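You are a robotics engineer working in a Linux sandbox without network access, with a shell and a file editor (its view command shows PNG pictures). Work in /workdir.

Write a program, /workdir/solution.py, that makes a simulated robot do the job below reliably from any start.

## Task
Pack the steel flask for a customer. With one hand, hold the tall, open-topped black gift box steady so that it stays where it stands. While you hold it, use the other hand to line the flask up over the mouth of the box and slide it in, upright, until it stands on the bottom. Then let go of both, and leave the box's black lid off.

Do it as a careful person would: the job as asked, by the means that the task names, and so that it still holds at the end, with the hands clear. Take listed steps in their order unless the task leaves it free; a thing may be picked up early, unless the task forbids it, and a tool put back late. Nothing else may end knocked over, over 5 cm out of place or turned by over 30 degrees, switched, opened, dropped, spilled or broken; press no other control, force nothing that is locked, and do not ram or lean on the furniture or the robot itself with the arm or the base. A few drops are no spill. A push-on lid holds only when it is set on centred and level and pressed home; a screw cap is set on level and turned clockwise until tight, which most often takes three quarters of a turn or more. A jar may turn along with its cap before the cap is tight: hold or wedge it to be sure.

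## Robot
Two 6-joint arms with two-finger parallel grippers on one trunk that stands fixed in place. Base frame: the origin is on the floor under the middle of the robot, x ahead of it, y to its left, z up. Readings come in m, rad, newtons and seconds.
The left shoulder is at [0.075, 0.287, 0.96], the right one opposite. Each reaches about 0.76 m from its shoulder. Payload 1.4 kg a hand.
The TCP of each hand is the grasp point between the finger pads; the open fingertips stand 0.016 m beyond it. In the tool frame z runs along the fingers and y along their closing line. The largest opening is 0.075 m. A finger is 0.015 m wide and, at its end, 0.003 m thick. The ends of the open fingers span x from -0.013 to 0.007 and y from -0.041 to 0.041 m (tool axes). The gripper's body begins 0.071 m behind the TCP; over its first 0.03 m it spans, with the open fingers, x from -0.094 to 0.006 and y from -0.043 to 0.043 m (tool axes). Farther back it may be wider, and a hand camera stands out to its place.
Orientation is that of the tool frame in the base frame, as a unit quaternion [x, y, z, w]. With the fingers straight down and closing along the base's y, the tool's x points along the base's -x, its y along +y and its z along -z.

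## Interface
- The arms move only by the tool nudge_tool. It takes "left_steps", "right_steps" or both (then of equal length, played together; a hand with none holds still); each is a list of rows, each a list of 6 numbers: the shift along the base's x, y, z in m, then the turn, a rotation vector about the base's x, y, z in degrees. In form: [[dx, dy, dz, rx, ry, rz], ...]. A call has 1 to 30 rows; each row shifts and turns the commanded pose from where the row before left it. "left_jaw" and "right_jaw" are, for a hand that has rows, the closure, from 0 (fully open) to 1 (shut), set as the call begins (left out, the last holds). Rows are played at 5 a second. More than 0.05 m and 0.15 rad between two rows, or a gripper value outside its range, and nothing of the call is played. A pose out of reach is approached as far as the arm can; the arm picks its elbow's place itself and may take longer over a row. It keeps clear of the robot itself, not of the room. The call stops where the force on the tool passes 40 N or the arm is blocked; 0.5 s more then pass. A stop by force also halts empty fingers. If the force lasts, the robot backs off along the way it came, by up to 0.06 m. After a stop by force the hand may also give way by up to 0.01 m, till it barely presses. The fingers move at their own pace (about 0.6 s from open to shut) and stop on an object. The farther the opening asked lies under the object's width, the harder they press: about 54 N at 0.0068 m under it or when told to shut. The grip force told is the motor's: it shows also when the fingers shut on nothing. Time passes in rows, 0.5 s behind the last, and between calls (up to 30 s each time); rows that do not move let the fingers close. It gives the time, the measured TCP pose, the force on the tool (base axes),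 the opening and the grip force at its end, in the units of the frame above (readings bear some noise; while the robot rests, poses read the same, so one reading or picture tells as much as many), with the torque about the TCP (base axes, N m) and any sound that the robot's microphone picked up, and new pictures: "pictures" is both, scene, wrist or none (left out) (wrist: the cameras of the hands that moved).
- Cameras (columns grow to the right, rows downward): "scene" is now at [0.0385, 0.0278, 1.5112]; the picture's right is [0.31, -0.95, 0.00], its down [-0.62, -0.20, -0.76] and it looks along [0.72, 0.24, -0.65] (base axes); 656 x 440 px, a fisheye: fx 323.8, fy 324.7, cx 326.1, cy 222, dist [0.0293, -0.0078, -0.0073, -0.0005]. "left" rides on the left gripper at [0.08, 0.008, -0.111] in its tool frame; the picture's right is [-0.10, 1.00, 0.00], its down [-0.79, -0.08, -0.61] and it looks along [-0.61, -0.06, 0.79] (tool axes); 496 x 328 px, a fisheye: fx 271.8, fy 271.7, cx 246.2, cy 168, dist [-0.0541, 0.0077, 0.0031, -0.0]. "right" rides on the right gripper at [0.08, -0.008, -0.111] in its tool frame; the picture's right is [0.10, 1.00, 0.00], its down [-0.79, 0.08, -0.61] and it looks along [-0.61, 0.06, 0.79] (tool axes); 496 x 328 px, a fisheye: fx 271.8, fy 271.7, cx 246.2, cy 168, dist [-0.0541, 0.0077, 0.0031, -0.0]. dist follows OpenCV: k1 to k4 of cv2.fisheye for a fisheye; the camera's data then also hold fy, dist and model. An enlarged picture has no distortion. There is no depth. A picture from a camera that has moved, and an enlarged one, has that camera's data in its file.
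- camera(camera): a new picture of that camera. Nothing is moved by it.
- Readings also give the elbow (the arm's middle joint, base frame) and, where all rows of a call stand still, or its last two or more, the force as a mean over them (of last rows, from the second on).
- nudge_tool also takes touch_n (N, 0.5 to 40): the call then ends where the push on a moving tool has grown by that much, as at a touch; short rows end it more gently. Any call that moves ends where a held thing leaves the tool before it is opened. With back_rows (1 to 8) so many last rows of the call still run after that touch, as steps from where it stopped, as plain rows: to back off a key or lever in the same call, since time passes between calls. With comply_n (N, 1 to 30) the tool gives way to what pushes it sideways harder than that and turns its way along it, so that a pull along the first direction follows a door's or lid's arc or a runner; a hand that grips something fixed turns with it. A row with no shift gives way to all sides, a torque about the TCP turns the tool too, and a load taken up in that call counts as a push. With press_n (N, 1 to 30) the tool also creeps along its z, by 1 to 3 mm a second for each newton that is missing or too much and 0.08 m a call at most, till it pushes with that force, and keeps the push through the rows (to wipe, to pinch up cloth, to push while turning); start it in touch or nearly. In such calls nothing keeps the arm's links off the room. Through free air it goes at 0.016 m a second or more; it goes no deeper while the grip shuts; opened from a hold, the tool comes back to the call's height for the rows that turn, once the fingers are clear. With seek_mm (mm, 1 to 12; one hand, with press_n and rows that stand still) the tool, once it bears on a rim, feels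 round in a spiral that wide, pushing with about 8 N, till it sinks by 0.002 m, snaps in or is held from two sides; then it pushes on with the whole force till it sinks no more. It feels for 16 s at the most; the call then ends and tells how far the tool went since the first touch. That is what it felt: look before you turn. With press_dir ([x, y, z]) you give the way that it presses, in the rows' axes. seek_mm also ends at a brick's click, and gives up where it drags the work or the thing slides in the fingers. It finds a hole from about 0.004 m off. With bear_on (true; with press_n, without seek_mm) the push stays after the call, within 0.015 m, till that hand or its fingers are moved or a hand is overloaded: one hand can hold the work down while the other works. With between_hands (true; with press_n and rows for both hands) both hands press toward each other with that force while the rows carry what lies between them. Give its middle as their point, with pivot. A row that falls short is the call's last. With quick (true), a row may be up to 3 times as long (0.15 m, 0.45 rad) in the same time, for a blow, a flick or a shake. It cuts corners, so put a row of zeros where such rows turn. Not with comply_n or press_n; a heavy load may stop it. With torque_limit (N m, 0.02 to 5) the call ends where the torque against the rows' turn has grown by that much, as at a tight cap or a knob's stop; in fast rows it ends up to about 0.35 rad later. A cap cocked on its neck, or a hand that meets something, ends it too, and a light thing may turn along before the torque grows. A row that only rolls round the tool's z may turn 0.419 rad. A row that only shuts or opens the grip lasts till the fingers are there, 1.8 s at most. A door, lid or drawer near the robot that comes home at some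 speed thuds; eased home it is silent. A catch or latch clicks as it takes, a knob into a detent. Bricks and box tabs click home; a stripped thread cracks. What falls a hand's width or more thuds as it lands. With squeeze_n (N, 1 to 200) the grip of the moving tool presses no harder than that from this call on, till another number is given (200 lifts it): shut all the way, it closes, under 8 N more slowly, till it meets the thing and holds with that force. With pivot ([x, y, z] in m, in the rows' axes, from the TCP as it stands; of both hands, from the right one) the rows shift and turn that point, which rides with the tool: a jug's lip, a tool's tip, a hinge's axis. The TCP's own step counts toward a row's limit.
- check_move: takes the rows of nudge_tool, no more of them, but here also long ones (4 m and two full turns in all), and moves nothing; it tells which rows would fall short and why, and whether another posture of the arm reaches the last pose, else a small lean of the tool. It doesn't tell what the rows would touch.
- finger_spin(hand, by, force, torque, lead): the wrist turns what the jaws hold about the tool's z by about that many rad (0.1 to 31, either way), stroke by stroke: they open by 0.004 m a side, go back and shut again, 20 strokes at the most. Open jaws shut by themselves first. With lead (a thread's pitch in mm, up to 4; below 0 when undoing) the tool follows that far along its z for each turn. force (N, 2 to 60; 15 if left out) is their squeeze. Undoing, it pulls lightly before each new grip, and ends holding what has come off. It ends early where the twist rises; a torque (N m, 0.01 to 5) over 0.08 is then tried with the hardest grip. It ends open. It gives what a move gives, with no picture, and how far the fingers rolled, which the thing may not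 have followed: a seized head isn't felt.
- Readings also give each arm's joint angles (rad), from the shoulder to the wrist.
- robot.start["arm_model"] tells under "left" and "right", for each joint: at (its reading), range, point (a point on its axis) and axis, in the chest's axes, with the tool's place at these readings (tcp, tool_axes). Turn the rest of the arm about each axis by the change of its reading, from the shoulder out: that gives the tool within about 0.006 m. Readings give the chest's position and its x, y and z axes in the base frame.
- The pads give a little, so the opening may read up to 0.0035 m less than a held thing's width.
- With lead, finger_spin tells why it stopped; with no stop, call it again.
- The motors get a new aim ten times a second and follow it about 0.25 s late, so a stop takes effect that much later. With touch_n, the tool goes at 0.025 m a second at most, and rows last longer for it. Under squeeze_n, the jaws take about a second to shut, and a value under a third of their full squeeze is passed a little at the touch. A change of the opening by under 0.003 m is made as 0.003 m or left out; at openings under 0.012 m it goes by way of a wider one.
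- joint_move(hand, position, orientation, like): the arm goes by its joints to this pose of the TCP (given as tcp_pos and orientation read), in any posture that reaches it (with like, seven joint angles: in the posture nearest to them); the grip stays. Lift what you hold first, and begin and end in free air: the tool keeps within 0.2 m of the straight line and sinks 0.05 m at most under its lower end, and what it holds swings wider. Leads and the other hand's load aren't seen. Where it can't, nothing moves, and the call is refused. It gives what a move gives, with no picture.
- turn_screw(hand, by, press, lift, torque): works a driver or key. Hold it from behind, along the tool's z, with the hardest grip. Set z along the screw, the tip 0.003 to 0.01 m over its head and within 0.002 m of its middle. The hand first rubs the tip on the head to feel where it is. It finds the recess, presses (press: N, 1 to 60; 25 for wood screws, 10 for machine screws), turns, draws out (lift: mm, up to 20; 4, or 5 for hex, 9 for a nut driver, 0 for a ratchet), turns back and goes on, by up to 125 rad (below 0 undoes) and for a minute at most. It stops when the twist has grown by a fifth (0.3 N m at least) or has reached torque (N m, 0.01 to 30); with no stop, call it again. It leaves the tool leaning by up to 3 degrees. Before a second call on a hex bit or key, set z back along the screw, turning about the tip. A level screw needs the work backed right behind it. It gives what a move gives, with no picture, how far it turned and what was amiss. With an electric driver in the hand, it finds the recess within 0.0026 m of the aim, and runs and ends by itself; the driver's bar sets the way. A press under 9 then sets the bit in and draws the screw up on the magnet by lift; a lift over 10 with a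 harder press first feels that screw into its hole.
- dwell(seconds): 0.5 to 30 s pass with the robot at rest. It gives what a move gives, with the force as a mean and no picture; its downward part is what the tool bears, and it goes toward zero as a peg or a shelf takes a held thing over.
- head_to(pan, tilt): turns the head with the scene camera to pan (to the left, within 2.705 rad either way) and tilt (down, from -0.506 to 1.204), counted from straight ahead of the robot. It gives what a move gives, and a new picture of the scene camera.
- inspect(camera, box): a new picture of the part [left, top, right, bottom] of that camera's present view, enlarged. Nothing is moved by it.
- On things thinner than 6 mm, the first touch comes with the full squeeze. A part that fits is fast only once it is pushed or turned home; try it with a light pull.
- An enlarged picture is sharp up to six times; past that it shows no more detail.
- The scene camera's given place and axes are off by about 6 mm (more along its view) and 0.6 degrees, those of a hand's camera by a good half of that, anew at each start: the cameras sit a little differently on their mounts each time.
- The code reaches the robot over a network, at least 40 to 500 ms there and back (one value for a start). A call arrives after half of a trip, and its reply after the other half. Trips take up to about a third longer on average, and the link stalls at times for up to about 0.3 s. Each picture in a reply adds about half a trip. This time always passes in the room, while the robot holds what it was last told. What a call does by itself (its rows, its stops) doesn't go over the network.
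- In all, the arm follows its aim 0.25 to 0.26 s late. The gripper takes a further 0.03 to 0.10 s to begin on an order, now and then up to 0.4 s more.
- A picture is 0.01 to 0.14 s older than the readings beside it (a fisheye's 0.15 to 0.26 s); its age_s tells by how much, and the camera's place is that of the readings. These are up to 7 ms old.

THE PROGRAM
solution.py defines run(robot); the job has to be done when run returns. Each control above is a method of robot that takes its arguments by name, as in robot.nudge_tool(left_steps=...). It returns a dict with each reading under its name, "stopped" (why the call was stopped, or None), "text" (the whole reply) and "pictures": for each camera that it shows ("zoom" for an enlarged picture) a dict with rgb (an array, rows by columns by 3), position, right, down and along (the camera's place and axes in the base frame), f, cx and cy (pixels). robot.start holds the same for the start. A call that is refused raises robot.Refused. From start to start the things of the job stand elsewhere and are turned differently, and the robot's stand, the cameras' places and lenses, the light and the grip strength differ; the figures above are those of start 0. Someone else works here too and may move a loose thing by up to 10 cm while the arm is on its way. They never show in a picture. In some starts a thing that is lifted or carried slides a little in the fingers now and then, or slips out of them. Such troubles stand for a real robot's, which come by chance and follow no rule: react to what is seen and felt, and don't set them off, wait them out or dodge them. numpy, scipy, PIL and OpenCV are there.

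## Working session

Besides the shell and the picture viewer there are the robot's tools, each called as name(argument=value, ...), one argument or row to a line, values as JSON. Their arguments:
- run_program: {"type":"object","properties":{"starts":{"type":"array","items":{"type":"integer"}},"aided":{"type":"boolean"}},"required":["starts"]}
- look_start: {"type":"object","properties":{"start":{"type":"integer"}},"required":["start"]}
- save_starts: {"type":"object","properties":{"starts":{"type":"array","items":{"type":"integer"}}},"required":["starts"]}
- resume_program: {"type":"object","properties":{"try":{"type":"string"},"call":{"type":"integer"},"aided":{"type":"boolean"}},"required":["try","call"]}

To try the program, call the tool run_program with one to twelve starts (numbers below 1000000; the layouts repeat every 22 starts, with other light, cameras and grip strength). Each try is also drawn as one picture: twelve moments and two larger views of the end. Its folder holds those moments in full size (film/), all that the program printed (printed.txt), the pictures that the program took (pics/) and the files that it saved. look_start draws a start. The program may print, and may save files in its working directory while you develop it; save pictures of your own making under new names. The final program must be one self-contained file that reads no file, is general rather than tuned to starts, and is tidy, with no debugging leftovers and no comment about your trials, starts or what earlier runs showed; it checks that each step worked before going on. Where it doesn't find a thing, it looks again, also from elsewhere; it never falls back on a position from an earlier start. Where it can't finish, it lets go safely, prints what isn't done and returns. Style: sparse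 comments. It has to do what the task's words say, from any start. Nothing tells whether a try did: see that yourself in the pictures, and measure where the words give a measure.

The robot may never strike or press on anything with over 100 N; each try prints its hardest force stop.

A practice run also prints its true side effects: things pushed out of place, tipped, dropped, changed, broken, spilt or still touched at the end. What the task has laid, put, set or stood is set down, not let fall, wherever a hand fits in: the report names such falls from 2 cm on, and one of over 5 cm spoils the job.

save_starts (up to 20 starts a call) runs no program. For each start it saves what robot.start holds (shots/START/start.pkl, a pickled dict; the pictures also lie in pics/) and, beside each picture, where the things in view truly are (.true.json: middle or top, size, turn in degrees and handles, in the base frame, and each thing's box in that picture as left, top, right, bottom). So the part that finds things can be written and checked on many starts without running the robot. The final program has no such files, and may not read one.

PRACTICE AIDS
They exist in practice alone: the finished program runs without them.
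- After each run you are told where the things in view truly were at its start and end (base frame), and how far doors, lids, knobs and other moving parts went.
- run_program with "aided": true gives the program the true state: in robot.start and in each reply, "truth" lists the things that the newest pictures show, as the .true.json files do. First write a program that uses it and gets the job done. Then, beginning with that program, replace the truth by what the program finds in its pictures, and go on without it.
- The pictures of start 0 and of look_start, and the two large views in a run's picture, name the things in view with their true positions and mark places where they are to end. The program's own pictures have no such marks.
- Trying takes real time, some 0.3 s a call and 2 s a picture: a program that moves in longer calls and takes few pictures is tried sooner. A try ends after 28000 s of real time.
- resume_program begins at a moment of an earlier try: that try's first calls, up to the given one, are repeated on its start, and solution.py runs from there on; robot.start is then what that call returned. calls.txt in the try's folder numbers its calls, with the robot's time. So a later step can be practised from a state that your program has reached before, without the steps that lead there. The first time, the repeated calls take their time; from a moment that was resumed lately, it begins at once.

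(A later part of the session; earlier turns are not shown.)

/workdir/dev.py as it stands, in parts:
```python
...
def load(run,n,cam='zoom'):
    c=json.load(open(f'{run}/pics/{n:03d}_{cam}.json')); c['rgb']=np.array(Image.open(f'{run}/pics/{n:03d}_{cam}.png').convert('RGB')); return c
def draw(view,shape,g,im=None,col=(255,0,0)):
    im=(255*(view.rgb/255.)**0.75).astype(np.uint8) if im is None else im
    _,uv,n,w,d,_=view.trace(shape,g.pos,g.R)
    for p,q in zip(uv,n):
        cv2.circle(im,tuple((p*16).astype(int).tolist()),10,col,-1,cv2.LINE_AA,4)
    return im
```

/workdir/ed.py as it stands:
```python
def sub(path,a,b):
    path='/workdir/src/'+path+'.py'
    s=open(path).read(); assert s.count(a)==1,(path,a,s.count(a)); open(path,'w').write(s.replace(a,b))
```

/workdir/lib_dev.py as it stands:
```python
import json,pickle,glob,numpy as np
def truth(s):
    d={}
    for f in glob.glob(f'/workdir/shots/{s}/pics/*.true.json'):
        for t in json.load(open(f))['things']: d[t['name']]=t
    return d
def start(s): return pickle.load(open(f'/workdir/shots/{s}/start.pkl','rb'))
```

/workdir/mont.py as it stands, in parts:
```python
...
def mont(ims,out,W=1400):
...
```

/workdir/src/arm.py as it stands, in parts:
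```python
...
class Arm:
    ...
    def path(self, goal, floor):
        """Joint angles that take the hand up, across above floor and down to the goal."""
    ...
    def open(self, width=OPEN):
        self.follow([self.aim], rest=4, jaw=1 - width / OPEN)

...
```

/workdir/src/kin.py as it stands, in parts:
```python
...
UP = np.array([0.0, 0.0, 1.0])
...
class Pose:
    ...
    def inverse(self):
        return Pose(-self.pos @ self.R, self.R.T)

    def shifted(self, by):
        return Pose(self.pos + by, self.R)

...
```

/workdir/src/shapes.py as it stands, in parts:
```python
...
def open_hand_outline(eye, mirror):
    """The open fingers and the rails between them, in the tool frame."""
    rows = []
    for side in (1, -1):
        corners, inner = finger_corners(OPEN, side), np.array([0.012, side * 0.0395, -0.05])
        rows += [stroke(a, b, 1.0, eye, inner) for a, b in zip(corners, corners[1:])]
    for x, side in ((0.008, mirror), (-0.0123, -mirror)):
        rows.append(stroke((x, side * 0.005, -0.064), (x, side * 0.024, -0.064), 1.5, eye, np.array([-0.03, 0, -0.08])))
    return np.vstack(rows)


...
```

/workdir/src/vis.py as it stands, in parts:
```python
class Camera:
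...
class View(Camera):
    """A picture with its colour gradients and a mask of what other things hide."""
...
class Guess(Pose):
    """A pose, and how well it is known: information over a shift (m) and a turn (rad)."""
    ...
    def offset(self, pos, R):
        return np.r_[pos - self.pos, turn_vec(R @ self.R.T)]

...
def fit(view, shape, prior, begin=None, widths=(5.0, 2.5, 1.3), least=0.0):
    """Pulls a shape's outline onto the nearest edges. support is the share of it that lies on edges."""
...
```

run_program(
  starts=[1111,1112,1113,1114,1115,1116,1117,1118,1119,1120,1121],
)

```text
start 1111: the program ran to its end; ended at 125 s after 81 calls; force stops 0; side effects: none; picture: runs/021_start1111/film.png
truly, at the start (base frame, m): tall gift box middle [0.451, -0.044, 0.891], turned 0.0 degrees; steel flask middle [0.568, 0.065, 0.896], turned -85.0 degrees; tall gift box inside top [0.451, -0.044, 0.805], turned 0.0 degrees; black box lid middle [0.537, -0.28, 0.825], turned -91.0 degrees; parcel scale tare button middle [0.612, -0.452, 0.822], slid to -0.0 (shut 0.0, open 0.002); souvenir stamp middle [0.653, 0.052, 0.842], turned -81.0 degrees; writing board middle [0.665, 0.172, 0.804], turned -95.0 degrees; pen box middle [0.509, 0.476, 0.821], turned -91.0 degrees; glass pen middle [0.509, 0.476, 0.832], turned -91.0 degrees; pen box lid middle [0.509, 0.476, 0.814], turned -91.0 degrees
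truly, at the end (base frame, m): tall gift box middle [0.45, -0.04, 0.891], turned 1.0 degrees; steel flask middle [0.462, -0.042, 0.898], turned -125.0 degrees; glass pen middle [0.509, 0.476, 0.832], turned -91.0 degrees; pen box middle [0.509, 0.476, 0.821], turned -91.0 degrees; glass pen middle [0.513, 0.521, 0.832], turned -91.0 degrees; pen box lid middle [0.509, 0.476, 0.814], turned -91.0 degrees; pen box middle [0.511, 0.521, 0.821], turned -91.0 degrees; ink bottle cap middle [0.696, 0.497, 0.95], turned -81.0 degrees; price card middle [0.693, 0.591, 1.005], turned -94.0 degrees; glass pen middle [0.513, 0.566, 0.832], turned -91.0 degrees; card holder middle [0.695, 0.59, 0.996], turned -94.0 degrees; pen box lid middle [0.511, 0.521, 0.814], turned -91.0 degrees; ink bottle cap middle [0.689, 0.558, 0.95], turned -63.0 degrees; pen box middle [0.515, 0.566, 0.821], turned -91.0 degrees; nib guard middle [0.586, 0.52, 0.835], turned -91.0 degrees; price card middle [0.632, 0.584, 0.888], turned -91.0 degrees
truly, parts that move: parcel scale tare button slides from 0 (shut) to 2 (open) mm: -0 at the start, -0 to -0 on the way, -0 at the end; ink pad lid turns from 0 (shut) to 120 (open) degrees: -0 at the start, -0 to -0 on the way, -0 at the end; bath timer dial turns from 0 (shut) to 180 (open) degrees: 0 at the start, 0 to 0 on the way, 0 at the end; bath lid turns from 0 (shut) to 105 (open) degrees: -0 at the start, -0 to -0 on the way, -0 at the end; bath start key slides from 0 (shut) to 3 (open) mm: -0 at the start, -0 to -0 on the way, -0 at the end; printer power switch slides from 0 (shut) to 10 (open) mm: 0 at the start, 0 to 0 on the way, 0 at the end
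The flask stands in the box.

start 1112: the program ran to its end; ended at 19 s after 8 calls; force stops 0; side effects: none; picture: runs/021_start1112/film.png
truly, at the start (base frame, m): tall gift box middle [0.411, -0.296, 0.883], turned 177.0 degrees; steel flask middle [0.528, 0.136, 0.888], turned -83.0 degrees; tall gift box inside top [0.411, -0.296, 0.797], turned 177.0 degrees; black box lid middle [0.539, -0.341, 0.816], turned -95.0 degrees; souvenir stamp middle [0.677, -0.017, 0.834], turned -85.0 degrees
truly, at the end (base frame, m): tall gift box middle [0.411, -0.296, 0.883], turned 177.0 degrees; steel flask middle [0.528, 0.136, 0.888], turned -83.0 degrees; tall gift box inside top [0.411, -0.296, 0.797], turned 177.0 degrees; black box lid middle [0.539, -0.341, 0.816], turned -95.0 degrees; glass pen middle [0.562, 0.416, 0.824], turned -95.0 degrees; glass pen middle [0.57, 0.46, 0.824], turned -95.0 degrees; pen box middle [0.562, 0.416, 0.812], turned -95.0 degrees; pen box middle [0.568, 0.461, 0.812], turned -95.0 degrees; parcel scale tare button middle [0.603, -0.517, 0.814], slid to -0.0 (shut 0.0, open 0.002); glass pen middle [0.573, 0.505, 0.824], turned -95.0 degrees; pen box lid middle [0.562, 0.416, 0.805], turned -95.0 degrees; pen box lid middle [0.568, 0.461, 0.805], turned -95.0 degrees; pen box middle [0.575, 0.505, 0.812], turned -95.0 degrees; price card middle [0.754, 0.517, 0.997], turned -98.0 degrees; glass pen middle [0.571, 0.553, 0.824], turned -95.0 degrees; pen box lid middle [0.575, 0.505, 0.805], turned -95.0 degrees
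truly, parts that move: parcel scale tare button slides from 0 (shut) to 2 (open) mm: -0 at the start, -0 to -0 on the way, -0 at the end
Trouble: the right camera doesn't show its fingers
Trouble: the right camera doesn't show its fingers
Trouble: the right camera doesn't show its fingers
Trouble: the right camera doesn't show its fingers
Not done: the flask isn't packed.

start 1113: the program ran to its end; ended at 132 s after 77 calls; force stops 0; side effects: none; picture: runs/021_start1113/film.png
truly, at the start (base frame, m): tall gift box middle [0.494, -0.066, 0.884], turned 64.0 degrees; steel flask middle [0.335, 0.12, 0.889], turned 36.0 degrees; tall gift box inside top [0.494, -0.066, 0.798], turned 64.0 degrees; black box lid middle [0.508, -0.255, 0.818], turned -90.0 degrees; souvenir stamp middle [0.62, 0.079, 0.835], turned -80.0 degrees; ink pad lid middle [0.622, -0.031, 0.812], turned to -0.0 degrees (shut 0.0, open 120.0); ink pad middle [0.625, -0.031, 0.802], turned -90.0 degrees; writing board middle [0.631, 0.199, 0.797], turned -94.0 degrees; parcel scale tare button middle [0.585, -0.426, 0.815], slid to -0.0 (shut 0.0, open 0.002); glass pen middle [0.472, 0.501, 0.826], turned -90.0 degrees; pen box middle [0.472, 0.501, 0.814], turned -90.0 degrees; writing board middle [0.638, 0.344, 0.797], turned -87.0 degrees; pen box lid middle [0.472, 0.501, 0.807], turned -90.0 degrees
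truly, at the end (base frame, m): tall gift box middle [0.494, -0.066, 0.884], turned 64.0 degrees; steel flask middle [0.499, -0.064, 0.891], turned 4.0 degrees; glass pen middle [0.472, 0.501, 0.826], turned -90.0 degrees; ink bottle cap middle [0.659, 0.524, 0.943], turned -80.0 degrees; price card middle [0.655, 0.618, 0.998], turned -93.0 degrees; pen box middle [0.472, 0.501, 0.814], turned -90.0 degrees; glass pen middle [0.476, 0.547, 0.826], turned -90.0 degrees; card holder middle [0.657, 0.618, 0.989], turned -93.0 degrees; ink bottle cap middle [0.651, 0.585, 0.943], turned -62.0 degrees; pen box lid middle [0.472, 0.501, 0.807], turned -90.0 degrees; pen box middle [0.474, 0.547, 0.814], turned -90.0 degrees; ink bottle middle [0.659, 0.524, 0.913], turned -80.0 degrees; glass pen middle [0.475, 0.592, 0.826], turned -90.0 degrees; nib guard middle [0.549, 0.546, 0.828], turned -90.0 degrees; pen box lid middle [0.474, 0.547, 0.807], turned -90.0 degrees; price card middle [0.594, 0.611, 0.881], turned -90.0 degrees
truly, parts that move: ink pad lid turns from 0 (shut) to 120 (open) degrees: -0 at the start, -0 to -0 on the way, -0 at the end; parcel scale tare button slides from 0 (shut) to 2 (open) mm: -0 at the start, -0 to -0 on the way, -0 at the end; printer power switch slides from 0 (shut) to 10 (open) mm: 0 at the start, 0 to 0 on the way, 0 at the end; print key slides from 0 (shut) to 3 (open) mm: -0 at the start, -0 to -0 on the way, -0 at the end; bath timer dial turns from 0 (shut) to 180 (open) degrees: 0 at the start, 0 to 0 on the way, 0 at the end; printer lid turns from 0 (shut) to 105 (open) degrees: -0 at the start, -0 to -0 on the way, -0 at the end; bath start key slides from 0 (shut) to 3 (open) mm: -0 at the start, -0 to -0 on the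 way, -0 at the end; bath lid turns from 0 (shut) to 105 (open) degrees: -0 at the start, -0 to -0 on the way, -0 at the end
The flask stands in the box.

start 1114: the program ran to its end; ended at 132 s after 88 calls; force stops 0; side effects: none; picture: runs/021_start1114/film.png
truly, at the start (base frame, m): tall gift box middle [0.421, -0.071, 0.88], turned -124.0 degrees; steel flask middle [0.386, 0.156, 0.885], turned 4.0 degrees; tall gift box inside top [0.421, -0.071, 0.794], turned -124.0 degrees; black box lid middle [0.5, -0.278, 0.814], turned -92.0 degrees; souvenir stamp middle [0.622, 0.052, 0.831], turned -82.0 degrees; writing board middle [0.636, 0.172, 0.793], turned -96.0 degrees; ink pad lid middle [0.62, -0.058, 0.808], turned to -0.0 degrees (shut 0.0, open 120.0); ink pad middle [0.623, -0.058, 0.798], turned -92.0 degrees; writing board middle [0.646, 0.317, 0.793], turned -89.0 degrees; pen box middle [0.485, 0.479, 0.81], turned -92.0 degrees; glass pen middle [0.485, 0.479, 0.822], turned -92.0 degrees; pen box lid middle [0.485, 0.479, 0.803], turned -92.0 degrees
truly, at the end (base frame, m): tall gift box middle [0.421, -0.072, 0.88], turned -124.0 degrees; steel flask middle [0.426, -0.065, 0.887], turned 3.0 degrees; glass pen middle [0.485, 0.479, 0.822], turned -92.0 degrees; price card middle [0.671, 0.59, 0.994], turned -95.0 degrees; ink bottle cap middle [0.672, 0.496, 0.939], turned -82.0 degrees; card holder middle [0.673, 0.59, 0.985], turned -95.0 degrees; pen box middle [0.485, 0.479, 0.81], turned -92.0 degrees; glass pen middle [0.49, 0.524, 0.822], turned -92.0 degrees; ink bottle cap middle [0.666, 0.557, 0.939], turned -64.0 degrees; pen box lid middle [0.485, 0.479, 0.803], turned -92.0 degrees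; pen box middle [0.488, 0.524, 0.81], turned -92.0 degrees; glass pen middle [0.49, 0.569, 0.822], turned -92.0 degrees; pen box lid middle [0.488, 0.524, 0.803], turned -92.0 degrees; price card middle [0.609, 0.585, 0.877], turned -92.0 degrees; ink bottle middle [0.672, 0.496, 0.909], turned -82.0 degrees; pen box middle [0.492, 0.569, 0.81], turned -92.0 degrees
truly, parts that move: ink pad lid turns from 0 (shut) to 120 (open) degrees: -0 at the start, -0 to -0 on the way, -0 at the end; parcel scale tare button slides from 0 (shut) to 2 (open) mm: -0 at the start, -0 to -0 on the way, -0 at the end; bath start key slides from 0 (shut) to 3 (open) mm: -0 at the start, -0 to -0 on the way, -0 at the end; printer power switch slides from 0 (shut) to 10 (open) mm: 0 at the start, 0 to 0 on the way, 0 at the end; bath timer dial turns from 0 (shut) to 180 (open) degrees: 0 at the start, 0 to 0 on the way, 0 at the end; print key slides from 0 (shut) to 3 (open) mm: -0 at the start, -0 to -0 on the way, -0 at the end
The flask stands in the box.

start 1115: the program ran to its end; ended at 147 s after 83 calls; force stops 0; side effects: none; picture: runs/021_start1115/film.png
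truly, at the start (base frame, m): tall gift box middle [0.336, -0.153, 0.892], turned -7.0 degrees; steel flask middle [0.43, 0.125, 0.897], turned 1.0 degrees; black box lid middle [0.488, -0.284, 0.825], turned -97.0 degrees; ink pad lid middle [0.626, -0.073, 0.819], turned to -0.0 degrees (shut 0.0, open 120.0); ink pad middle [0.629, -0.074, 0.81], turned -97.0 degrees; souvenir stamp middle [0.637, 0.036, 0.843], turned -87.0 degrees; parcel scale tare button middle [0.546, -0.462, 0.823], slid to -0.0 (shut 0.0, open 0.002)
truly, at the end (base frame, m): tall gift box middle [0.336, -0.151, 0.892], turned -7.0 degrees; steel flask middle [0.344, -0.156, 0.899], turned -57.0 degrees; black box lid middle [0.488, -0.284, 0.825], turned -97.0 degrees; glass pen middle [0.535, 0.472, 0.833], turned -97.0 degrees; pen box middle [0.535, 0.472, 0.821], turned -97.0 degrees; glass pen middle [0.544, 0.517, 0.833], turned -97.0 degrees; pen box lid middle [0.535, 0.472, 0.814], turned -97.0 degrees; pen box middle [0.542, 0.517, 0.821], turned -97.0 degrees; glass pen middle [0.549, 0.561, 0.833], turned -97.0 degrees; price card middle [0.73, 0.568, 1.005], turned -100.0 degrees; pen box lid middle [0.542, 0.517, 0.814], turned -97.0 degrees; ink bottle cap middle [0.724, 0.474, 0.95], turned -87.0 degrees; parcel scale middle [0.638, -0.417, 0.813], turned -97.0 degrees; pen box middle [0.551, 0.561, 0.821], turned -97.0 degrees; card holder middle [0.732, 0.567, 0.996], turned -100.0 degrees; ink bottle cap middle [0.722, 0.535, 0.95], turned -69.0 degrees
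truly, parts that move: ink pad lid turns from 0 (shut) to 120 (open) degrees: -0 at the start, -0 to -0 on the way, -0 at the end; parcel scale tare button slides from 0 (shut) to 2 (open) mm: -0 at the start, -0 to -0 on the way, -0 at the end; bath timer dial turns from 0 (shut) to 180 (open) degrees: 0 at the start, 0 to 0 on the way, 0 at the end; bath start key slides from 0 (shut) to 3 (open) mm: -0 at the start, -0 to -0 on the way, -0 at the end
The flask stands in the box.

start 1116: the program ran to its end; ended at 136 s after 87 calls; force stops 0; side effects: none; picture: runs/021_start1116/film.png
truly, at the start (base frame, m): tall gift box middle [0.46, -0.183, 0.889], turned 51.0 degrees; steel flask middle [0.371, 0.136, 0.894], turned 75.0 degrees; tall gift box inside top [0.46, -0.183, 0.803], turned 51.0 degrees; souvenir stamp middle [0.668, 0.112, 0.84], turned -76.0 degrees
truly, at the end (base frame, m): tall gift box middle [0.461, -0.184, 0.889], turned 51.0 degrees; steel flask middle [0.466, -0.182, 0.896], turned 51.0 degrees; glass pen middle [0.487, 0.521, 0.83], turned -86.0 degrees; pen box middle [0.487, 0.521, 0.818], turned -86.0 degrees; ink bottle cap middle [0.672, 0.558, 0.947], turned -76.0 degrees; glass pen middle [0.488, 0.567, 0.83], turned -86.0 degrees; pen box lid middle [0.487, 0.521, 0.812], turned -86.0 degrees; pen box middle [0.486, 0.566, 0.818], turned -86.0 degrees; price card middle [0.661, 0.652, 1.003], turned -89.0 degrees; pen box lid middle [0.486, 0.566, 0.812], turned -86.0 degrees; ink bottle cap middle [0.659, 0.618, 0.947], turned -58.0 degrees; card holder middle [0.663, 0.652, 0.993], turned -89.0 degrees; glass pen middle [0.484, 0.611, 0.83], turned -86.0 degrees; nib guard middle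 [0.56, 0.572, 0.833], turned -86.0 degrees; ink bottle middle [0.672, 0.558, 0.918], turned -76.0 degrees; pen box middle [0.486, 0.612, 0.818], turned -86.0 degrees
truly, parts that move: parcel scale tare button slides from 0 (shut) to 2 (open) mm: -0 at the start, -0 to -0 on the way, -0 at the end; ink pad lid turns from 0 (shut) to 120 (open) degrees: -0 at the start, -0 to -0 on the way, -0 at the end; print key slides from 0 (shut) to 3 (open) mm: -0 at the start, -0 to -0 on the way, -0 at the end; printer power switch slides from 0 (shut) to 10 (open) mm: 0 at the start, 0 to 0 on the way, 0 at the end
The flask stands in the box.

start 1117: the program ran to its end; ended at 128 s after 79 calls; force stops 0; side effects: none; picture: runs/021_start1117/film.png
truly, at the start (base frame, m): tall gift box middle [0.425, 0.007, 0.88], turned -135.0 degrees; steel flask middle [0.487, 0.215, 0.885], turned 109.0 degrees; tall gift box inside top [0.425, 0.007, 0.794], turned -135.0 degrees; black box lid middle [0.583, -0.212, 0.814], turned -88.0 degrees; souvenir stamp middle [0.684, 0.126, 0.831], turned -78.0 degrees; pen box middle [0.52, 0.542, 0.81], turned -88.0 degrees; writing board middle [0.691, 0.246, 0.793], turned -92.0 degrees; glass pen middle [0.52, 0.542, 0.821], turned -88.0 degrees; pen box lid middle [0.52, 0.542, 0.803], turned -88.0 degrees; writing board middle [0.692, 0.391, 0.793], turned -85.0 degrees
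truly, at the end (base frame, m): tall gift box middle [0.426, 0.006, 0.88], turned -135.0 degrees; steel flask middle [0.431, 0.009, 0.887], turned 78.0 degrees; glass pen middle [0.52, 0.542, 0.821], turned -88.0 degrees; pen box middle [0.52, 0.542, 0.81], turned -88.0 degrees; pen box lid middle [0.52, 0.542, 0.803], turned -88.0 degrees; glass pen middle [0.523, 0.588, 0.821], turned -88.0 degrees; pen box middle [0.521, 0.588, 0.81], turned -88.0 degrees; ink bottle cap middle [0.707, 0.572, 0.939], turned -78.0 degrees; pen box lid middle [0.521, 0.588, 0.803], turned -88.0 degrees; glass pen middle [0.52, 0.633, 0.821], turned -88.0 degrees; nib guard middle [0.596, 0.59, 0.824], turned -88.0 degrees; price card middle [0.699, 0.665, 0.994], turned -91.0 degrees; pen box middle [0.522, 0.633, 0.81], turned -88.0 degrees; ink bottle cap middle [0.696, 0.632, 0.939], turned -60.0 degrees; card holder middle [0.701, 0.665, 0.984], turned -91.0 degrees; ink bottle middle [0.707, 0.572, 0.909], turned -78.0 degrees
truly, parts that move: ink pad lid turns from 0 (shut) to 120 (open) degrees: -0 at the start, -0 to -0 on the way, -0 at the end; bath timer dial turns from 0 (shut) to 180 (open) degrees: 0 at the start, 0 to 0 on the way, 0 at the end
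The flask stands in the box.

start 1118: the program ran to its end; ended at 129 s after 86 calls; force stops 0; side effects: none; picture: runs/021_start1118/film.png
truly, at the start (base frame, m): tall gift box middle [0.349, -0.128, 0.883], turned 12.0 degrees; steel flask middle [0.493, 0.134, 0.888], turned -141.0 degrees; tall gift box inside top [0.349, -0.128, 0.796], turned 12.0 degrees; black box lid middle [0.54, -0.247, 0.816], turned -85.0 degrees; ink pad lid middle [0.631, -0.013, 0.81], turned to -0.0 degrees (shut 0.0, open 120.0); souvenir stamp middle [0.619, 0.097, 0.834], turned -75.0 degrees; ink pad middle [0.634, -0.012, 0.801], turned -85.0 degrees; writing board middle [0.618, 0.217, 0.796], turned -89.0 degrees
truly, at the end (base frame, m): tall gift box middle [0.348, -0.129, 0.883], turned 12.0 degrees; steel flask middle [0.354, -0.128, 0.89], turned 158.0 degrees; ink bottle cap middle [0.613, 0.543, 0.941], turned -75.0 degrees; price card middle [0.6, 0.636, 0.996], turned -88.0 degrees; card holder middle [0.601, 0.636, 0.987], turned -88.0 degrees; ink bottle cap middle [0.599, 0.603, 0.941], turned -57.0 degrees; glass pen middle [0.429, 0.502, 0.824], turned -85.0 degrees; ink bottle middle [0.613, 0.543, 0.911], turned -75.0 degrees; glass pen middle [0.428, 0.547, 0.824], turned -85.0 degrees; pen box middle [0.429, 0.502, 0.812], turned -85.0 degrees; acrylic riser middle [0.631, 0.615, 0.923], turned -85.0 degrees; pen box lid middle [0.429, 0.502, 0.805], turned -85.0 degrees; price card middle [0.539, 0.623, 0.879], turned -85.0 degrees; pen box middle [0.426, 0.547, 0.812], turned -85.0 degrees; ink bottle middle [0.599, 0.603, 0.911], turned -57.0 degrees; ink bottle cap middle [0.566, 0.688, 0.941], turned -97.0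 degrees
truly, parts that move: ink pad lid turns from 0 (shut) to 120 (open) degrees: -0 at the start, -0 to -0 on the way, -0 at the end; bath timer dial turns from 0 (shut) to 180 (open) degrees: 0 at the start, 0 to 0 on the way, 0 at the end; bath start key slides from 0 (shut) to 3 (open) mm: -0 at the start, -0 to -0 on the way, -0 at the end; bath lid turns from 0 (shut) to 105 (open) degrees: -0 at the start, -0 to -0 on the way, -0 at the end; parcel scale tare button slides from 0 (shut) to 2 (open) mm: -0 at the start, -0 to -0 on the way, -0 at the end
The flask stands in the box.

start 1119: the program ran to its end; ended at 125 s after 79 calls; force stops 0; side effects: none; picture: runs/021_start1119/film.png
truly, at the start (base frame, m): tall gift box middle [0.369, -0.088, 0.885], turned -11.0 degrees; steel flask middle [0.535, 0.119, 0.89], turned 99.0 degrees; black box lid middle [0.526, -0.275, 0.818], turned -94.0 degrees; ink pad lid middle [0.655, -0.059, 0.812], turned to -0.0 degrees (shut 0.0, open 120.0); ink pad middle [0.658, -0.059, 0.803], turned -94.0 degrees; souvenir stamp middle [0.66, 0.051, 0.836], turned -84.0 degrees
truly, at the end (base frame, m): tall gift box middle [0.368, -0.086, 0.885], turned -10.0 degrees; steel flask middle [0.381, -0.087, 0.892], turned 46.0 degrees; glass pen middle [0.539, 0.482, 0.826], turned -94.0 degrees; pen box middle [0.539, 0.482, 0.814], turned -94.0 degrees; glass pen middle [0.546, 0.526, 0.826], turned -94.0 degrees; pen box lid middle [0.539, 0.482, 0.807], turned -94.0 degrees; pen box middle [0.544, 0.527, 0.814], turned -94.0 degrees; pen box lid middle [0.544, 0.527, 0.807], turned -94.0 degrees; glass pen middle [0.548, 0.571, 0.826], turned -94.0 degrees; ink bottle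 cap middle [0.727, 0.492, 0.943], turned -84.0 degrees; price card middle [0.729, 0.586, 0.998], turned -97.0 degrees; pen box middle [0.55, 0.571, 0.814], turned -94.0 degrees; nib guard middle [0.619, 0.521, 0.828], turned -94.0 degrees; ink bottle cap middle [0.723, 0.553, 0.943], turned -66.0 degrees; black box lid middle [0.526, -0.275, 0.818], turned -94.0 degrees; pen box lid middle [0.55, 0.571, 0.807], turned -94.0 degrees
truly, parts that move: ink pad lid turns from 0 (shut) to 120 (open) degrees: -0 at the start, -0 to -0 on the way, -0 at the end; parcel scale tare button slides from 0 (shut) to 2 (open) mm: -0 at the start, -0 to -0 on the way, -0 at the end; bath timer dial turns from 0 (shut) to 180 (open) degrees: 0 at the start, 0 to 0 on the way, 0 at the end; bath start key slides from 0 (shut) to 3 (open) mm: -0 at the start, -0 to -0 on the way, -0 at the end
The flask stands in the box.

start 1120: the program ran to its end; ended at 138 s after 80 calls; force stops 0; side effects: none; picture: runs/021_start1120/film.png
truly, at the start (base frame, m): tall gift box middle [0.373, -0.108, 0.888], turned -124.0 degrees; steel flask middle [0.403, 0.244, 0.893], turned 16.0 degrees; tall gift box inside top [0.373, -0.108, 0.802], turned -124.0 degrees; souvenir stamp middle [0.604, 0.113, 0.839], turned -74.0 degrees; writing board middle [0.601, 0.233, 0.801], turned -88.0 degrees; ink pad lid middle [0.619, 0.003, 0.816], turned to -0.0 degrees (shut 0.0, open 120.0); black box lid middle [0.532, -0.233, 0.822], turned -84.0 degrees; ink pad middle [0.622, 0.004, 0.806], turned -84.0 degrees; parcel scale tare button middle [0.629, -0.393, 0.819], slid to -0.0 (shut 0.0, open 0.002); writing board middle [0.59, 0.378, 0.801], turned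 -81.0 degrees; glass pen middle [0.407, 0.514, 0.829], turned -84.0 degrees; pen box middle [0.407, 0.514, 0.818], turned -84.0 degrees; pen box lid middle [0.407, 0.514, 0.811], turned -84.0 degrees
truly, at the end (base frame, m): tall gift box middle [0.376, -0.11, 0.888], turned -125.0 degrees; steel flask middle [0.381, -0.105, 0.895], turned -8.0 degrees; ink bottle cap middle [0.59, 0.559, 0.947], turned -74.0 degrees; price card middle [0.575, 0.651, 1.002], turned -87.0 degrees; ink bottle cap middle [0.574, 0.618, 0.947], turned -56.0 degrees; card holder middle [0.577, 0.652, 0.993], turned -87.0 degrees; glass pen middle [0.407, 0.514, 0.829], turned -84.0 degrees; ink bottle middle [0.59, 0.559, 0.917], turned -74.0 degrees; pen box middle [0.407, 0.514, 0.818], turned -84.0 degrees; glass pen middle [0.405, 0.559, 0.829], turned -84.0 degrees; acrylic riser middle [0.607, 0.631, 0.928], turned -84.0 degrees; ink bottle middle [0.574, 0.618, 0.917], turned -56.0 degrees; pen box lid middle [0.407, 0.514, 0.811], turned -84.0 degrees; price card middle [0.515, 0.637, 0.885], turned -84.0 degrees; pen box middle [0.403, 0.559, 0.818], turned -84.0 degrees; ink bottle cap middle [0.584, 0.668, 0.947], turned -79.0 degrees
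truly, parts that move: ink pad lid turns from 0 (shut) to 120 (open) degrees: -0 at the start, -0 to -0 on the way, -0 at the end; parcel scale tare button slides from 0 (shut) to 2 (open) mm: -0 at the start, -0 to -0 on the way, -0 at the end
The flask stands in the box.

start 1121: the program ran to its end; ended at 377 s after 199 calls; force stops 0; side effects: none; picture: runs/021_start1121/film.png
truly, at the start (base frame, m): tall gift box middle [0.55, 0.072, 0.885], turned -137.0 degrees; steel flask middle [0.453, 0.305, 0.89], turned 109.0 degrees; tall gift box inside top [0.55, 0.072, 0.799], turned -137.0 degrees; souvenir stamp middle [0.653, 0.165, 0.836], turned -75.0 degrees; writing board middle [0.651, 0.286, 0.798], turned -89.0 degrees; black box lid middle [0.574, -0.179, 0.819], turned -85.0 degrees; pen box middle [0.462, 0.57, 0.814], turned -85.0 degrees; glass pen middle [0.462, 0.57, 0.826], turned -85.0 degrees; pen box lid middle [0.462, 0.57, 0.808], turned -85.0 degrees; writing board middle [0.643, 0.43, 0.798], turned -82.0 degrees; ink pad lid middle [0.665, 0.056, 0.812], turned to -0.0 degrees (shut 0.0, open 120.0); ink pad middle [0.668, 0.056, 0.803], turned -85.0 degrees; pen box middle [0.459, 0.615, 0.814], turned -85.0 degrees; glass pen middle [0.461, 0.615, 0.826], turned -85.0 degrees; pen box lid middle [0.459, 0.615, 0.808], turned -85.0 degrees
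truly, at the end (base frame, m): tall gift box middle [0.549, 0.072, 0.885], turned -138.0 degrees; steel flask middle [0.557, 0.075, 0.892], turned 163.0 degrees; glass pen middle [0.462, 0.57, 0.826], turned -85.0 degrees; ink bottle cap middle [0.646, 0.611, 0.943], turned -75.0 degrees; pen box middle [0.462, 0.57, 0.814], turned -85.0 degrees; pen box lid middle [0.462, 0.57, 0.808], turned -85.0 degrees; glass pen middle [0.461, 0.615, 0.826], turned -85.0 degrees; price card middle [0.632, 0.704, 0.999], turned -88.0 degrees; ink bottle cap middle [0.631, 0.671, 0.943], turned -57.0 degrees; pen box middle [0.459, 0.615, 0.814], turned -85.0 degrees; ink bottle middle [0.646, 0.611, 0.914], turned -75.0 degrees; card holder middle [0.634, 0.705, 0.989], turned -88.0 degrees; pen box lid middle [0.459, 0.615, 0.808], turned -85.0 degrees; nib guard middle [0.534, 0.622, 0.829], turned -85.0 degrees; glass pen middle [0.456, 0.66, 0.826], turned -85.0 degrees; price card middle [0.572, 0.691, 0.882], turned -85.0 degrees
truly, parts that move: ink pad lid turns from 0 (shut) to 120 (open) degrees: -0 at the start, -0 to -0 on the way, -0 at the end; bath start key slides from 0 (shut) to 3 (open) mm: -0 at the start, -0 to -0 on the way, -0 at the end; bath timer dial turns from 0 (shut) to 180 (open) degrees: 0 at the start, 0 to 0 on the way, 0 at the end; printer power switch slides from 0 (shut) to 10 (open) mm: 0 at the start, 0 to 0 on the way, 0 at the end; second stock unit drawer slides from 0 (shut) to 515 (open) mm: 0 at the start, 0 to 0 on the way, 0 at the end; print key slides from 0 (shut) to 3 (open) mm: -0 at the start, -0 to -0 on the way, -0 at the end; bath lid turns from 0 (shut) to 105 (open) degrees: -0 at the start, -0 to -0 on the way, -0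 at the end
Trouble: stopped in row 5 (left hand): the held thing left the tool; the commanded pose is now the measured one
The flask stands in the box.
```

```bash
cd /workdir; ls runs/021_start1112/pics; cat runs/021_start1112/calls.txt | cut -c1-120; cat mont.py | head -30; cat dev.py | head -50
```

```text
000_left.json
000_left.png
000_right.json
000_right.png
000_scene.json
000_scene.png
007_right.json
007_right.png
008_right.json
008_right.png
009_right.json
009_right.png
010_right.json
010_right.png
1 6.6 s nudge_tool
2 9.2 s nudge_tool
3 15.9 s nudge_tool
4 17.9 s nudge_tool
5 17.9 s camera
6 18.2 s camera
7 18.4 s camera
8 18.6 s camera
import sys
from PIL import Image
def mont(ims,out,W=1400):
    ims=[Image.open(f) if isinstance(f,str) else (f if hasattr(f,'paste') else Image.fromarray(f)) for f in ims]
    x=y=h=0;pos=[];w=0
    for im in ims:
        if x+im.width>W: x=0;y+=h;h=0
        pos.append((x,y));x+=im.width;h=max(h,im.height);w=max(w,x)
    M=Image.new('RGB',(w,y+h))
    for im,p in zip(ims,pos): M.paste(im,p)
    M.save(out)
if __name__=='__main__': mont(sys.argv[1:],'/workdir/pics/m.png')
from lib_dev import *
from mont import mont
import time,os,sys
from PIL import Image
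for f in ('kin','vis','shapes'): exec(open(f'/workdir/src/{f}.py').read())
np.set_printoptions(precision=3,suppress=True,linewidth=170)
def load(run,n,cam='zoom'):
    c=json.load(open(f'{run}/pics/{n:03d}_{cam}.json')); c['rgb']=np.array(Image.open(f'{run}/pics/{n:03d}_{cam}.png').convert('RGB')); return c
def draw(view,shape,g,im=None,col=(255,0,0)):
    im=(255*(view.rgb/255.)**0.75).astype(np.uint8) if im is None else im
    _,uv,n,w,d,_=view.trace(shape,g.pos,g.R)
    for p,q in zip(uv,n):
        cv2.circle(im,tuple((p*16).astype(int).tolist()),10,col,-1,cv2.LINE_AA,4)
    return im
```

```bash
cd /workdir && cat > t30.py <<'E'
from dev import *
import pickle
for f in ('arm',): exec(open(f'/workdir/src/{f}.py').read())
run='runs/021_start1112'
L=pickle.load(open(run+'/log.pkl','rb'))
st=L[0][2]
side='right'
pose=Pose(st[side+'_tcp_pos'],Rot.from_quat(st[side+'_orientation']).as_matrix())
cam=Camera(load(run,0,side)); mount=pose.inverse()*cam.pose
print(mount.pos)
ims=[]
for n in (0,7):
    view=View(load(run,n,side)); view.pose=mount
    rows=open_hand_outline(view.origin,1); rows[:,:3]-=view.origin
    prior=Guess(view.origin,np.eye(3),0.004,0.004)
    shifts=np.vstack([np.zeros(3),0.005*np.eye(3),-0.005*np.eye(3)])
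    fs=[fit(view,lambda e:rows,prior,prior.shifted(d),(6,3,1.5,1)) for d in shifts]
    for g in fs: print(n,round(g.support,2),prior.offset(*g)*1000)
    b=max(fs,key=lambda g:g.support)
    im=draw(view,lambda e:rows,prior,col=(0,255,0)); im=draw(view,lambda e:rows,b,im)
    ims.append(cv2.resize(im,None,fx=2,fy=2))
mont(ims,'pics/m.png',1000)
E
python3 t30.py
```

```text
[ 0.08  -0.008 -0.112]
0 0.58 [ 0.735 -0.922 -7.297  1.825  0.539 -0.631]
0 0.58 [ 0.731 -0.921 -7.294  1.855  0.535 -0.634]
0 0.58 [ 0.736 -0.922 -7.297  1.821  0.53  -0.629]
0 0.58 [ 0.735 -0.922 -7.299  1.821  0.536 -0.631]
0 0.58 [ 0.735 -0.922 -7.298  1.821  0.536 -0.63 ]
0 0.58 [ 0.735 -0.922 -7.294  1.817  0.532 -0.631]
0 0.58 [ 0.735 -0.922 -7.298  1.82   0.534 -0.631]
7 0.31 [-2.414 -0.425  1.263 -0.733  1.284  0.389]
7 0.27 [-4.157 -0.29   6.114 -0.436  0.917  0.361]
7 0.31 [-2.413 -0.426  1.262 -0.731  1.287  0.388]
7 0.28 [-4.159 -0.283  6.119 -0.507  0.908  0.382]
7 0.31 [-2.412 -0.425  1.261 -0.736  1.288  0.39 ]
7 0.31 [-2.412 -0.425  1.26  -0.731  1.288  0.388]
7 0.31 [-2.415 -0.425  1.263 -0.733  1.284  0.389]
```

View /workdir/pics/m.png

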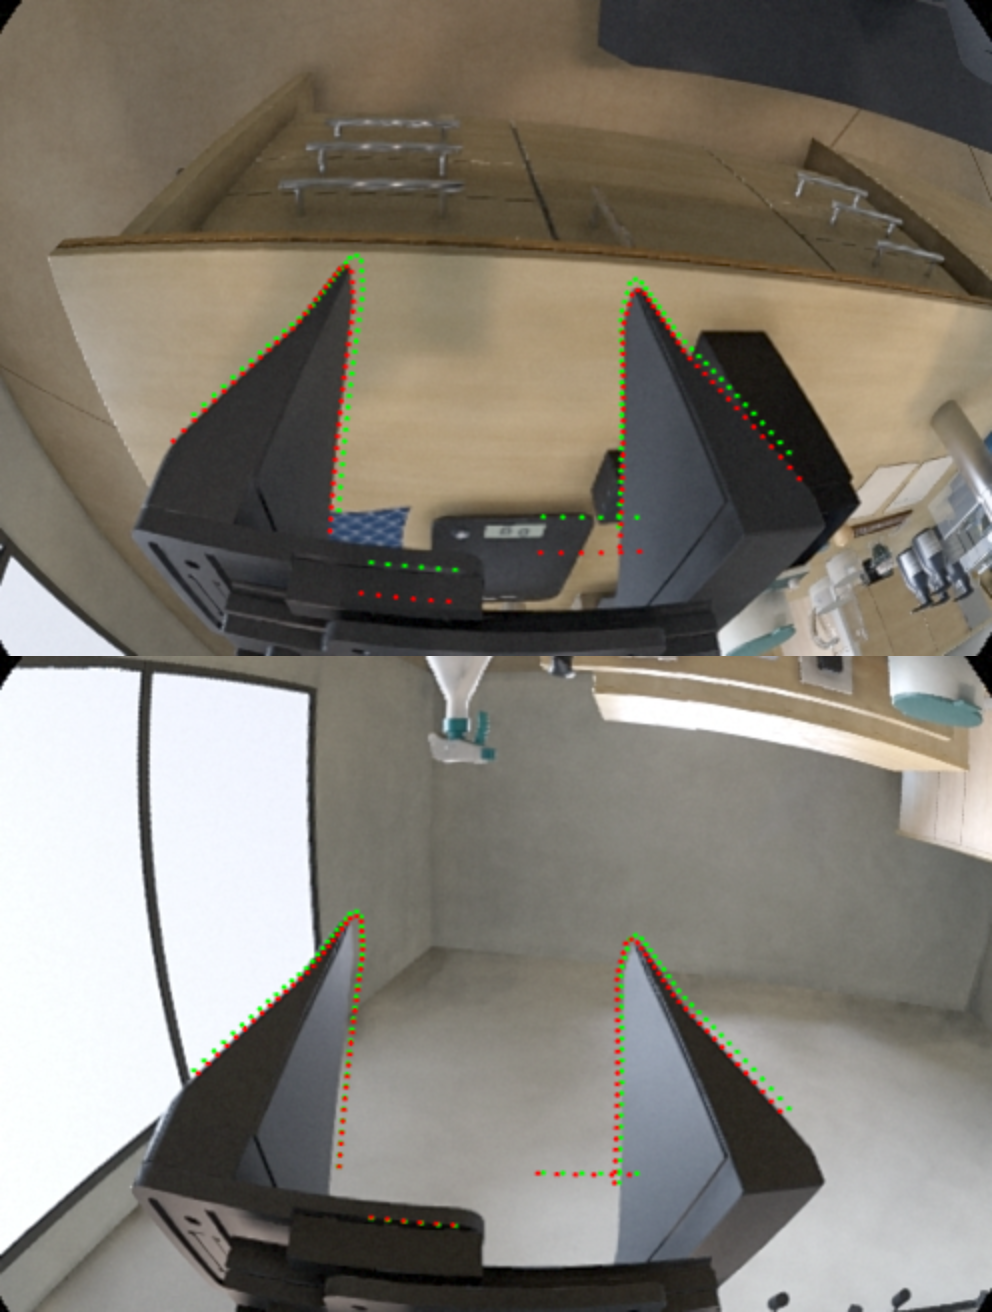

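```bash
cd /workdir && cat > t31.py <<'E'
from dev import *
import pickle,glob
def cases():
    for run in sorted(glob.glob('runs/01[1-9]_*')+glob.glob('runs/02*')):
        try: L=pickle.load(open(run+'/log.pkl','rb'))
        except Exception: continue
        st=L[0][2]
        for side in ('right','left'):
            fs=sorted(glob.glob(f'{run}/pics/*_{side}.png'))
            if len(fs)<2: continue
            pose=Pose(st[side+'_tcp_pos'],Rot.from_quat(st[side+'_orientation']).as_matrix())
            mount=pose.inverse()*Camera(load(run,0,side)).pose
            yield run,side,mount,int(os.path.basename(fs[1])[:3])
if __name__=='__main__':
  C=list(cases()); pickle.dump([(r,s,tuple(m),n) for r,s,m,n in C],open('cal_cases.pkl','wb'))
  out=[];ims=[]
  for run,side,mount,n in C:
    view=View(load(run,n,side)); view.pose=mount
    res=[]
    for mir in ((1,-1) if side=='right' else (-1,1)):
        rows=open_hand_outline(view.origin,mir); rows[:,:3]-=view.origin
        prior=Guess(view.origin,np.eye(3),0.004,0.004)
        shifts=np.vstack([np.zeros(3),0.005*np.eye(3),-0.005*np.eye(3)])
        b=max([fit(view,lambda e:rows,prior,prior.shifted(d),(6,3,1.5,1)) for d in shifts],key=lambda g:g.support)
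        res.append((b.support,prior.offset(*b)[:3]*1000))
        if len(res)==1 and '021_' in run and len(ims)<8: ims.append(draw(view,lambda e:rows,b)[100:,50:450])
    out.append((side,res))
    if '021_' in run: print(run,side,'%.2f'%res[0][0],res[0][1].round(1),' flipped %.2f'%res[1][0],res[1][1].round(1))
  for s in ('right','left'):
    a=np.array([[r[0][0],r[1][0]] for sd,r in out if sd==s]); print(s,len(a),np.percentile(a,[0,10,50,90,100],axis=0).T,(a[:,1]>a[:,0]).sum())
  mont(ims,'pics/m.png',1600)
E
python3 t31.py
```

```text
runs/021_start1111 right 0.46 [-1.9 -0.6 -2.9]  flipped 0.55 [-2.2 -0.7 -1.2]
runs/021_start1111 left 0.61 [-1.1  0.6 -1.3]  flipped 0.77 [-1.6  0.5  0.4]
runs/021_start1112 right 0.31 [-2.4 -0.4  1.3]  flipped 0.62 [ 0.9 -0.9 -8. ]
runs/021_start1113 right 0.47 [-3.8  0.5 -2.3]  flipped 0.59 [-4.3  0.5 -0.5]
runs/021_start1113 left 0.59 [-3.3  0.   0.8]  flipped 0.72 [-3.3  0.1  0.4]
runs/021_start1114 right 0.48 [-0.1 -3.2 -4.2]  flipped 0.59 [-0.6 -3.3 -2.3]
runs/021_start1114 left 0.62 [ 3.9  2.2 -3.4]  flipped 0.69 [ 3.7  2.1 -1.9]
runs/021_start1115 right 0.49 [ 0.6 -0.3 -2.9]  flipped 0.60 [ 0.1 -0.3 -1.3]
runs/021_start1115 left 0.56 [ 1.3  1.6 -6.7]  flipped 0.63 [ 1.5  1.6 -6.9]
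runs/021_start1116 right 0.53 [-1.3 -3.3 -2.9]  flipped 0.65 [-1.1 -3.3 -3.2]
runs/021_start1116 left 0.62 [-3.7  0.   1. ]  flipped 0.72 [-4.1 -0.1  2.4]
runs/021_start1117 right 0.58 [ 1.3 -0.8 -4.4]  flipped 0.68 [ 1.4 -0.8 -4.7]
runs/021_start1117 left 0.68 [-0.5  4.3  1.6]  flipped 0.77 [-0.9  4.2  2.6]
runs/021_start1118 right 0.60 [-1.2  1.1 -1.6]  flipped 0.70 [-1.5  1.1 -0.2]
runs/021_start1118 left 0.69 [-1.1  3.9  1.6]  flipped 0.74 [-1.4  3.8  2.7]
runs/021_start1119 right 0.50 [-2.8  1.9 -3.6]  flipped 0.65 [-3.2  1.9 -1.7]
runs/021_start1119 left 0.65 [-2.2 -0.5  2.8]  flipped 0.71 [-2.5 -0.6  3.8]
runs/021_start1120 right 0.52 [-0.3 -1.6 -1.3]  flipped 0.66 [-0.1 -1.6 -1.9]
runs/021_start1120 left 0.62 [ 0.5 -0.4  3. ]  flipped 0.66 [ 0.3 -0.5  3.8]
runs/021_start1121 right 0.51 [ 4.7 -1.5 -5.9]  flipped 0.61 [ 4.3 -1.5 -4.3]
runs/021_start1121 left 0.61 [-4.   0.6 -0.2]  flipped 0.72 [-4.4  0.4  1.5]
right 62 [[0.308 0.473 0.546 0.613 0.633]
 [0.555 0.588 0.667 0.717 0.752]] 62
left 63 [[0.475 0.569 0.621 0.676 0.688]
 [0.515 0.656 0.723 0.768 0.799]] 63
```

View /workdir/pics/m.png

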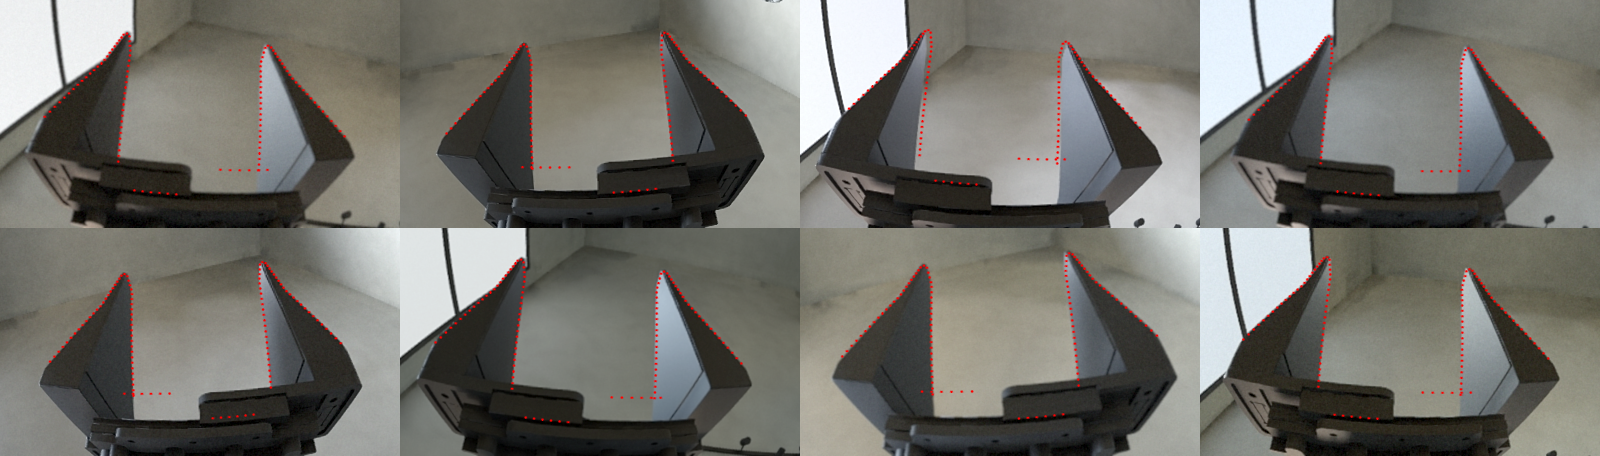

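```bash
cd /workdir && python3 - <<'E'
from ed import *
sub('shapes','((0.008, mirror), (-0.0123, -mirror))','((0.008, -mirror), (-0.0123, mirror))')
E
cat > t32.py <<'E'
from dev import *
import pickle
C=pickle.load(open('cal_cases.pkl','rb'))
out=[];ims=[]
t=time.time()
for run,side,mount,n in C:
    res=[]
    for k in (n,0):
        view=View(load(run,k,side)); view.pose=Pose(*mount)
        rows=open_hand_outline(view.origin,1 if side=='right' else -1); rows[:,:3]-=view.origin
        prior=Guess(view.origin,np.eye(3),0.004,0.004)
        shifts=np.vstack([np.zeros(3),0.005*np.eye(3),-0.005*np.eye(3),0.01*UP,-0.01*UP])
        fs=[fit(view,lambda e:rows,prior,prior.shifted(d),(6,3,1.5,1)) for d in shifts]
        b=max(fs,key=lambda g:g.support)
        res.append(np.r_[b.support,prior.offset(*b)*1000,sum(g.support>b.support-0.02 for g in fs)])
        if k: ims.append((b.support,draw(view,lambda e:rows,b)[100:,50:450]))
    out.append(res)
print((time.time()-t)/len(C)/2)
out=np.array(out)
print('support',np.percentile(out[:,:,0],[0,5,50],axis=0).T)
print('n conv',np.percentile(out[:,:,7],[0,5,50],axis=0).T)
for s in ('right','left'):
    o=out[[c[1]==s for c in C]]
    print(s,'mean',o[:,0,1:7].mean(0),'sd',o[:,0,1:7].std(0))
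    d=o[:,0,1:7]-o[:,1,1:7]; print(' diff mean',d.mean(0),'sd',d.std(0),'max',np.abs(d).max(0))
ims.sort(key=lambda i:i[0]); mont([i[1] for i in ims[:8]],'pics/m.png',1600)
E
python3 t32.py
```

```text
0.11921228694915771
support [[0.515 0.586 0.695]
 [0.483 0.543 0.701]]
n conv [[3. 7. 9.]
 [2. 7. 9.]]
right mean [-0.643 -1.182 -1.52  -1.211 -0.281  0.695] sd [2.477 1.925 2.549 1.391 0.95  0.517]
 diff mean [-0.144  0.031  0.08   0.292 -0.099 -0.167] sd [0.105 0.066 0.133 0.604 0.308 0.293] max [0.451 0.176 0.593 1.816 0.817 0.931]
left mean [-0.618  1.912 -0.669  2.71  -0.162 -1.113] sd [2.942 2.06  3.983 1.313 0.962 0.606]
 diff mean [-0.121  0.098  0.004  0.635  0.22  -0.096] sd [0.103 0.087 0.091 0.595 0.407 0.257] max [0.32  0.317 0.544 2.265 1.185 0.548]
```

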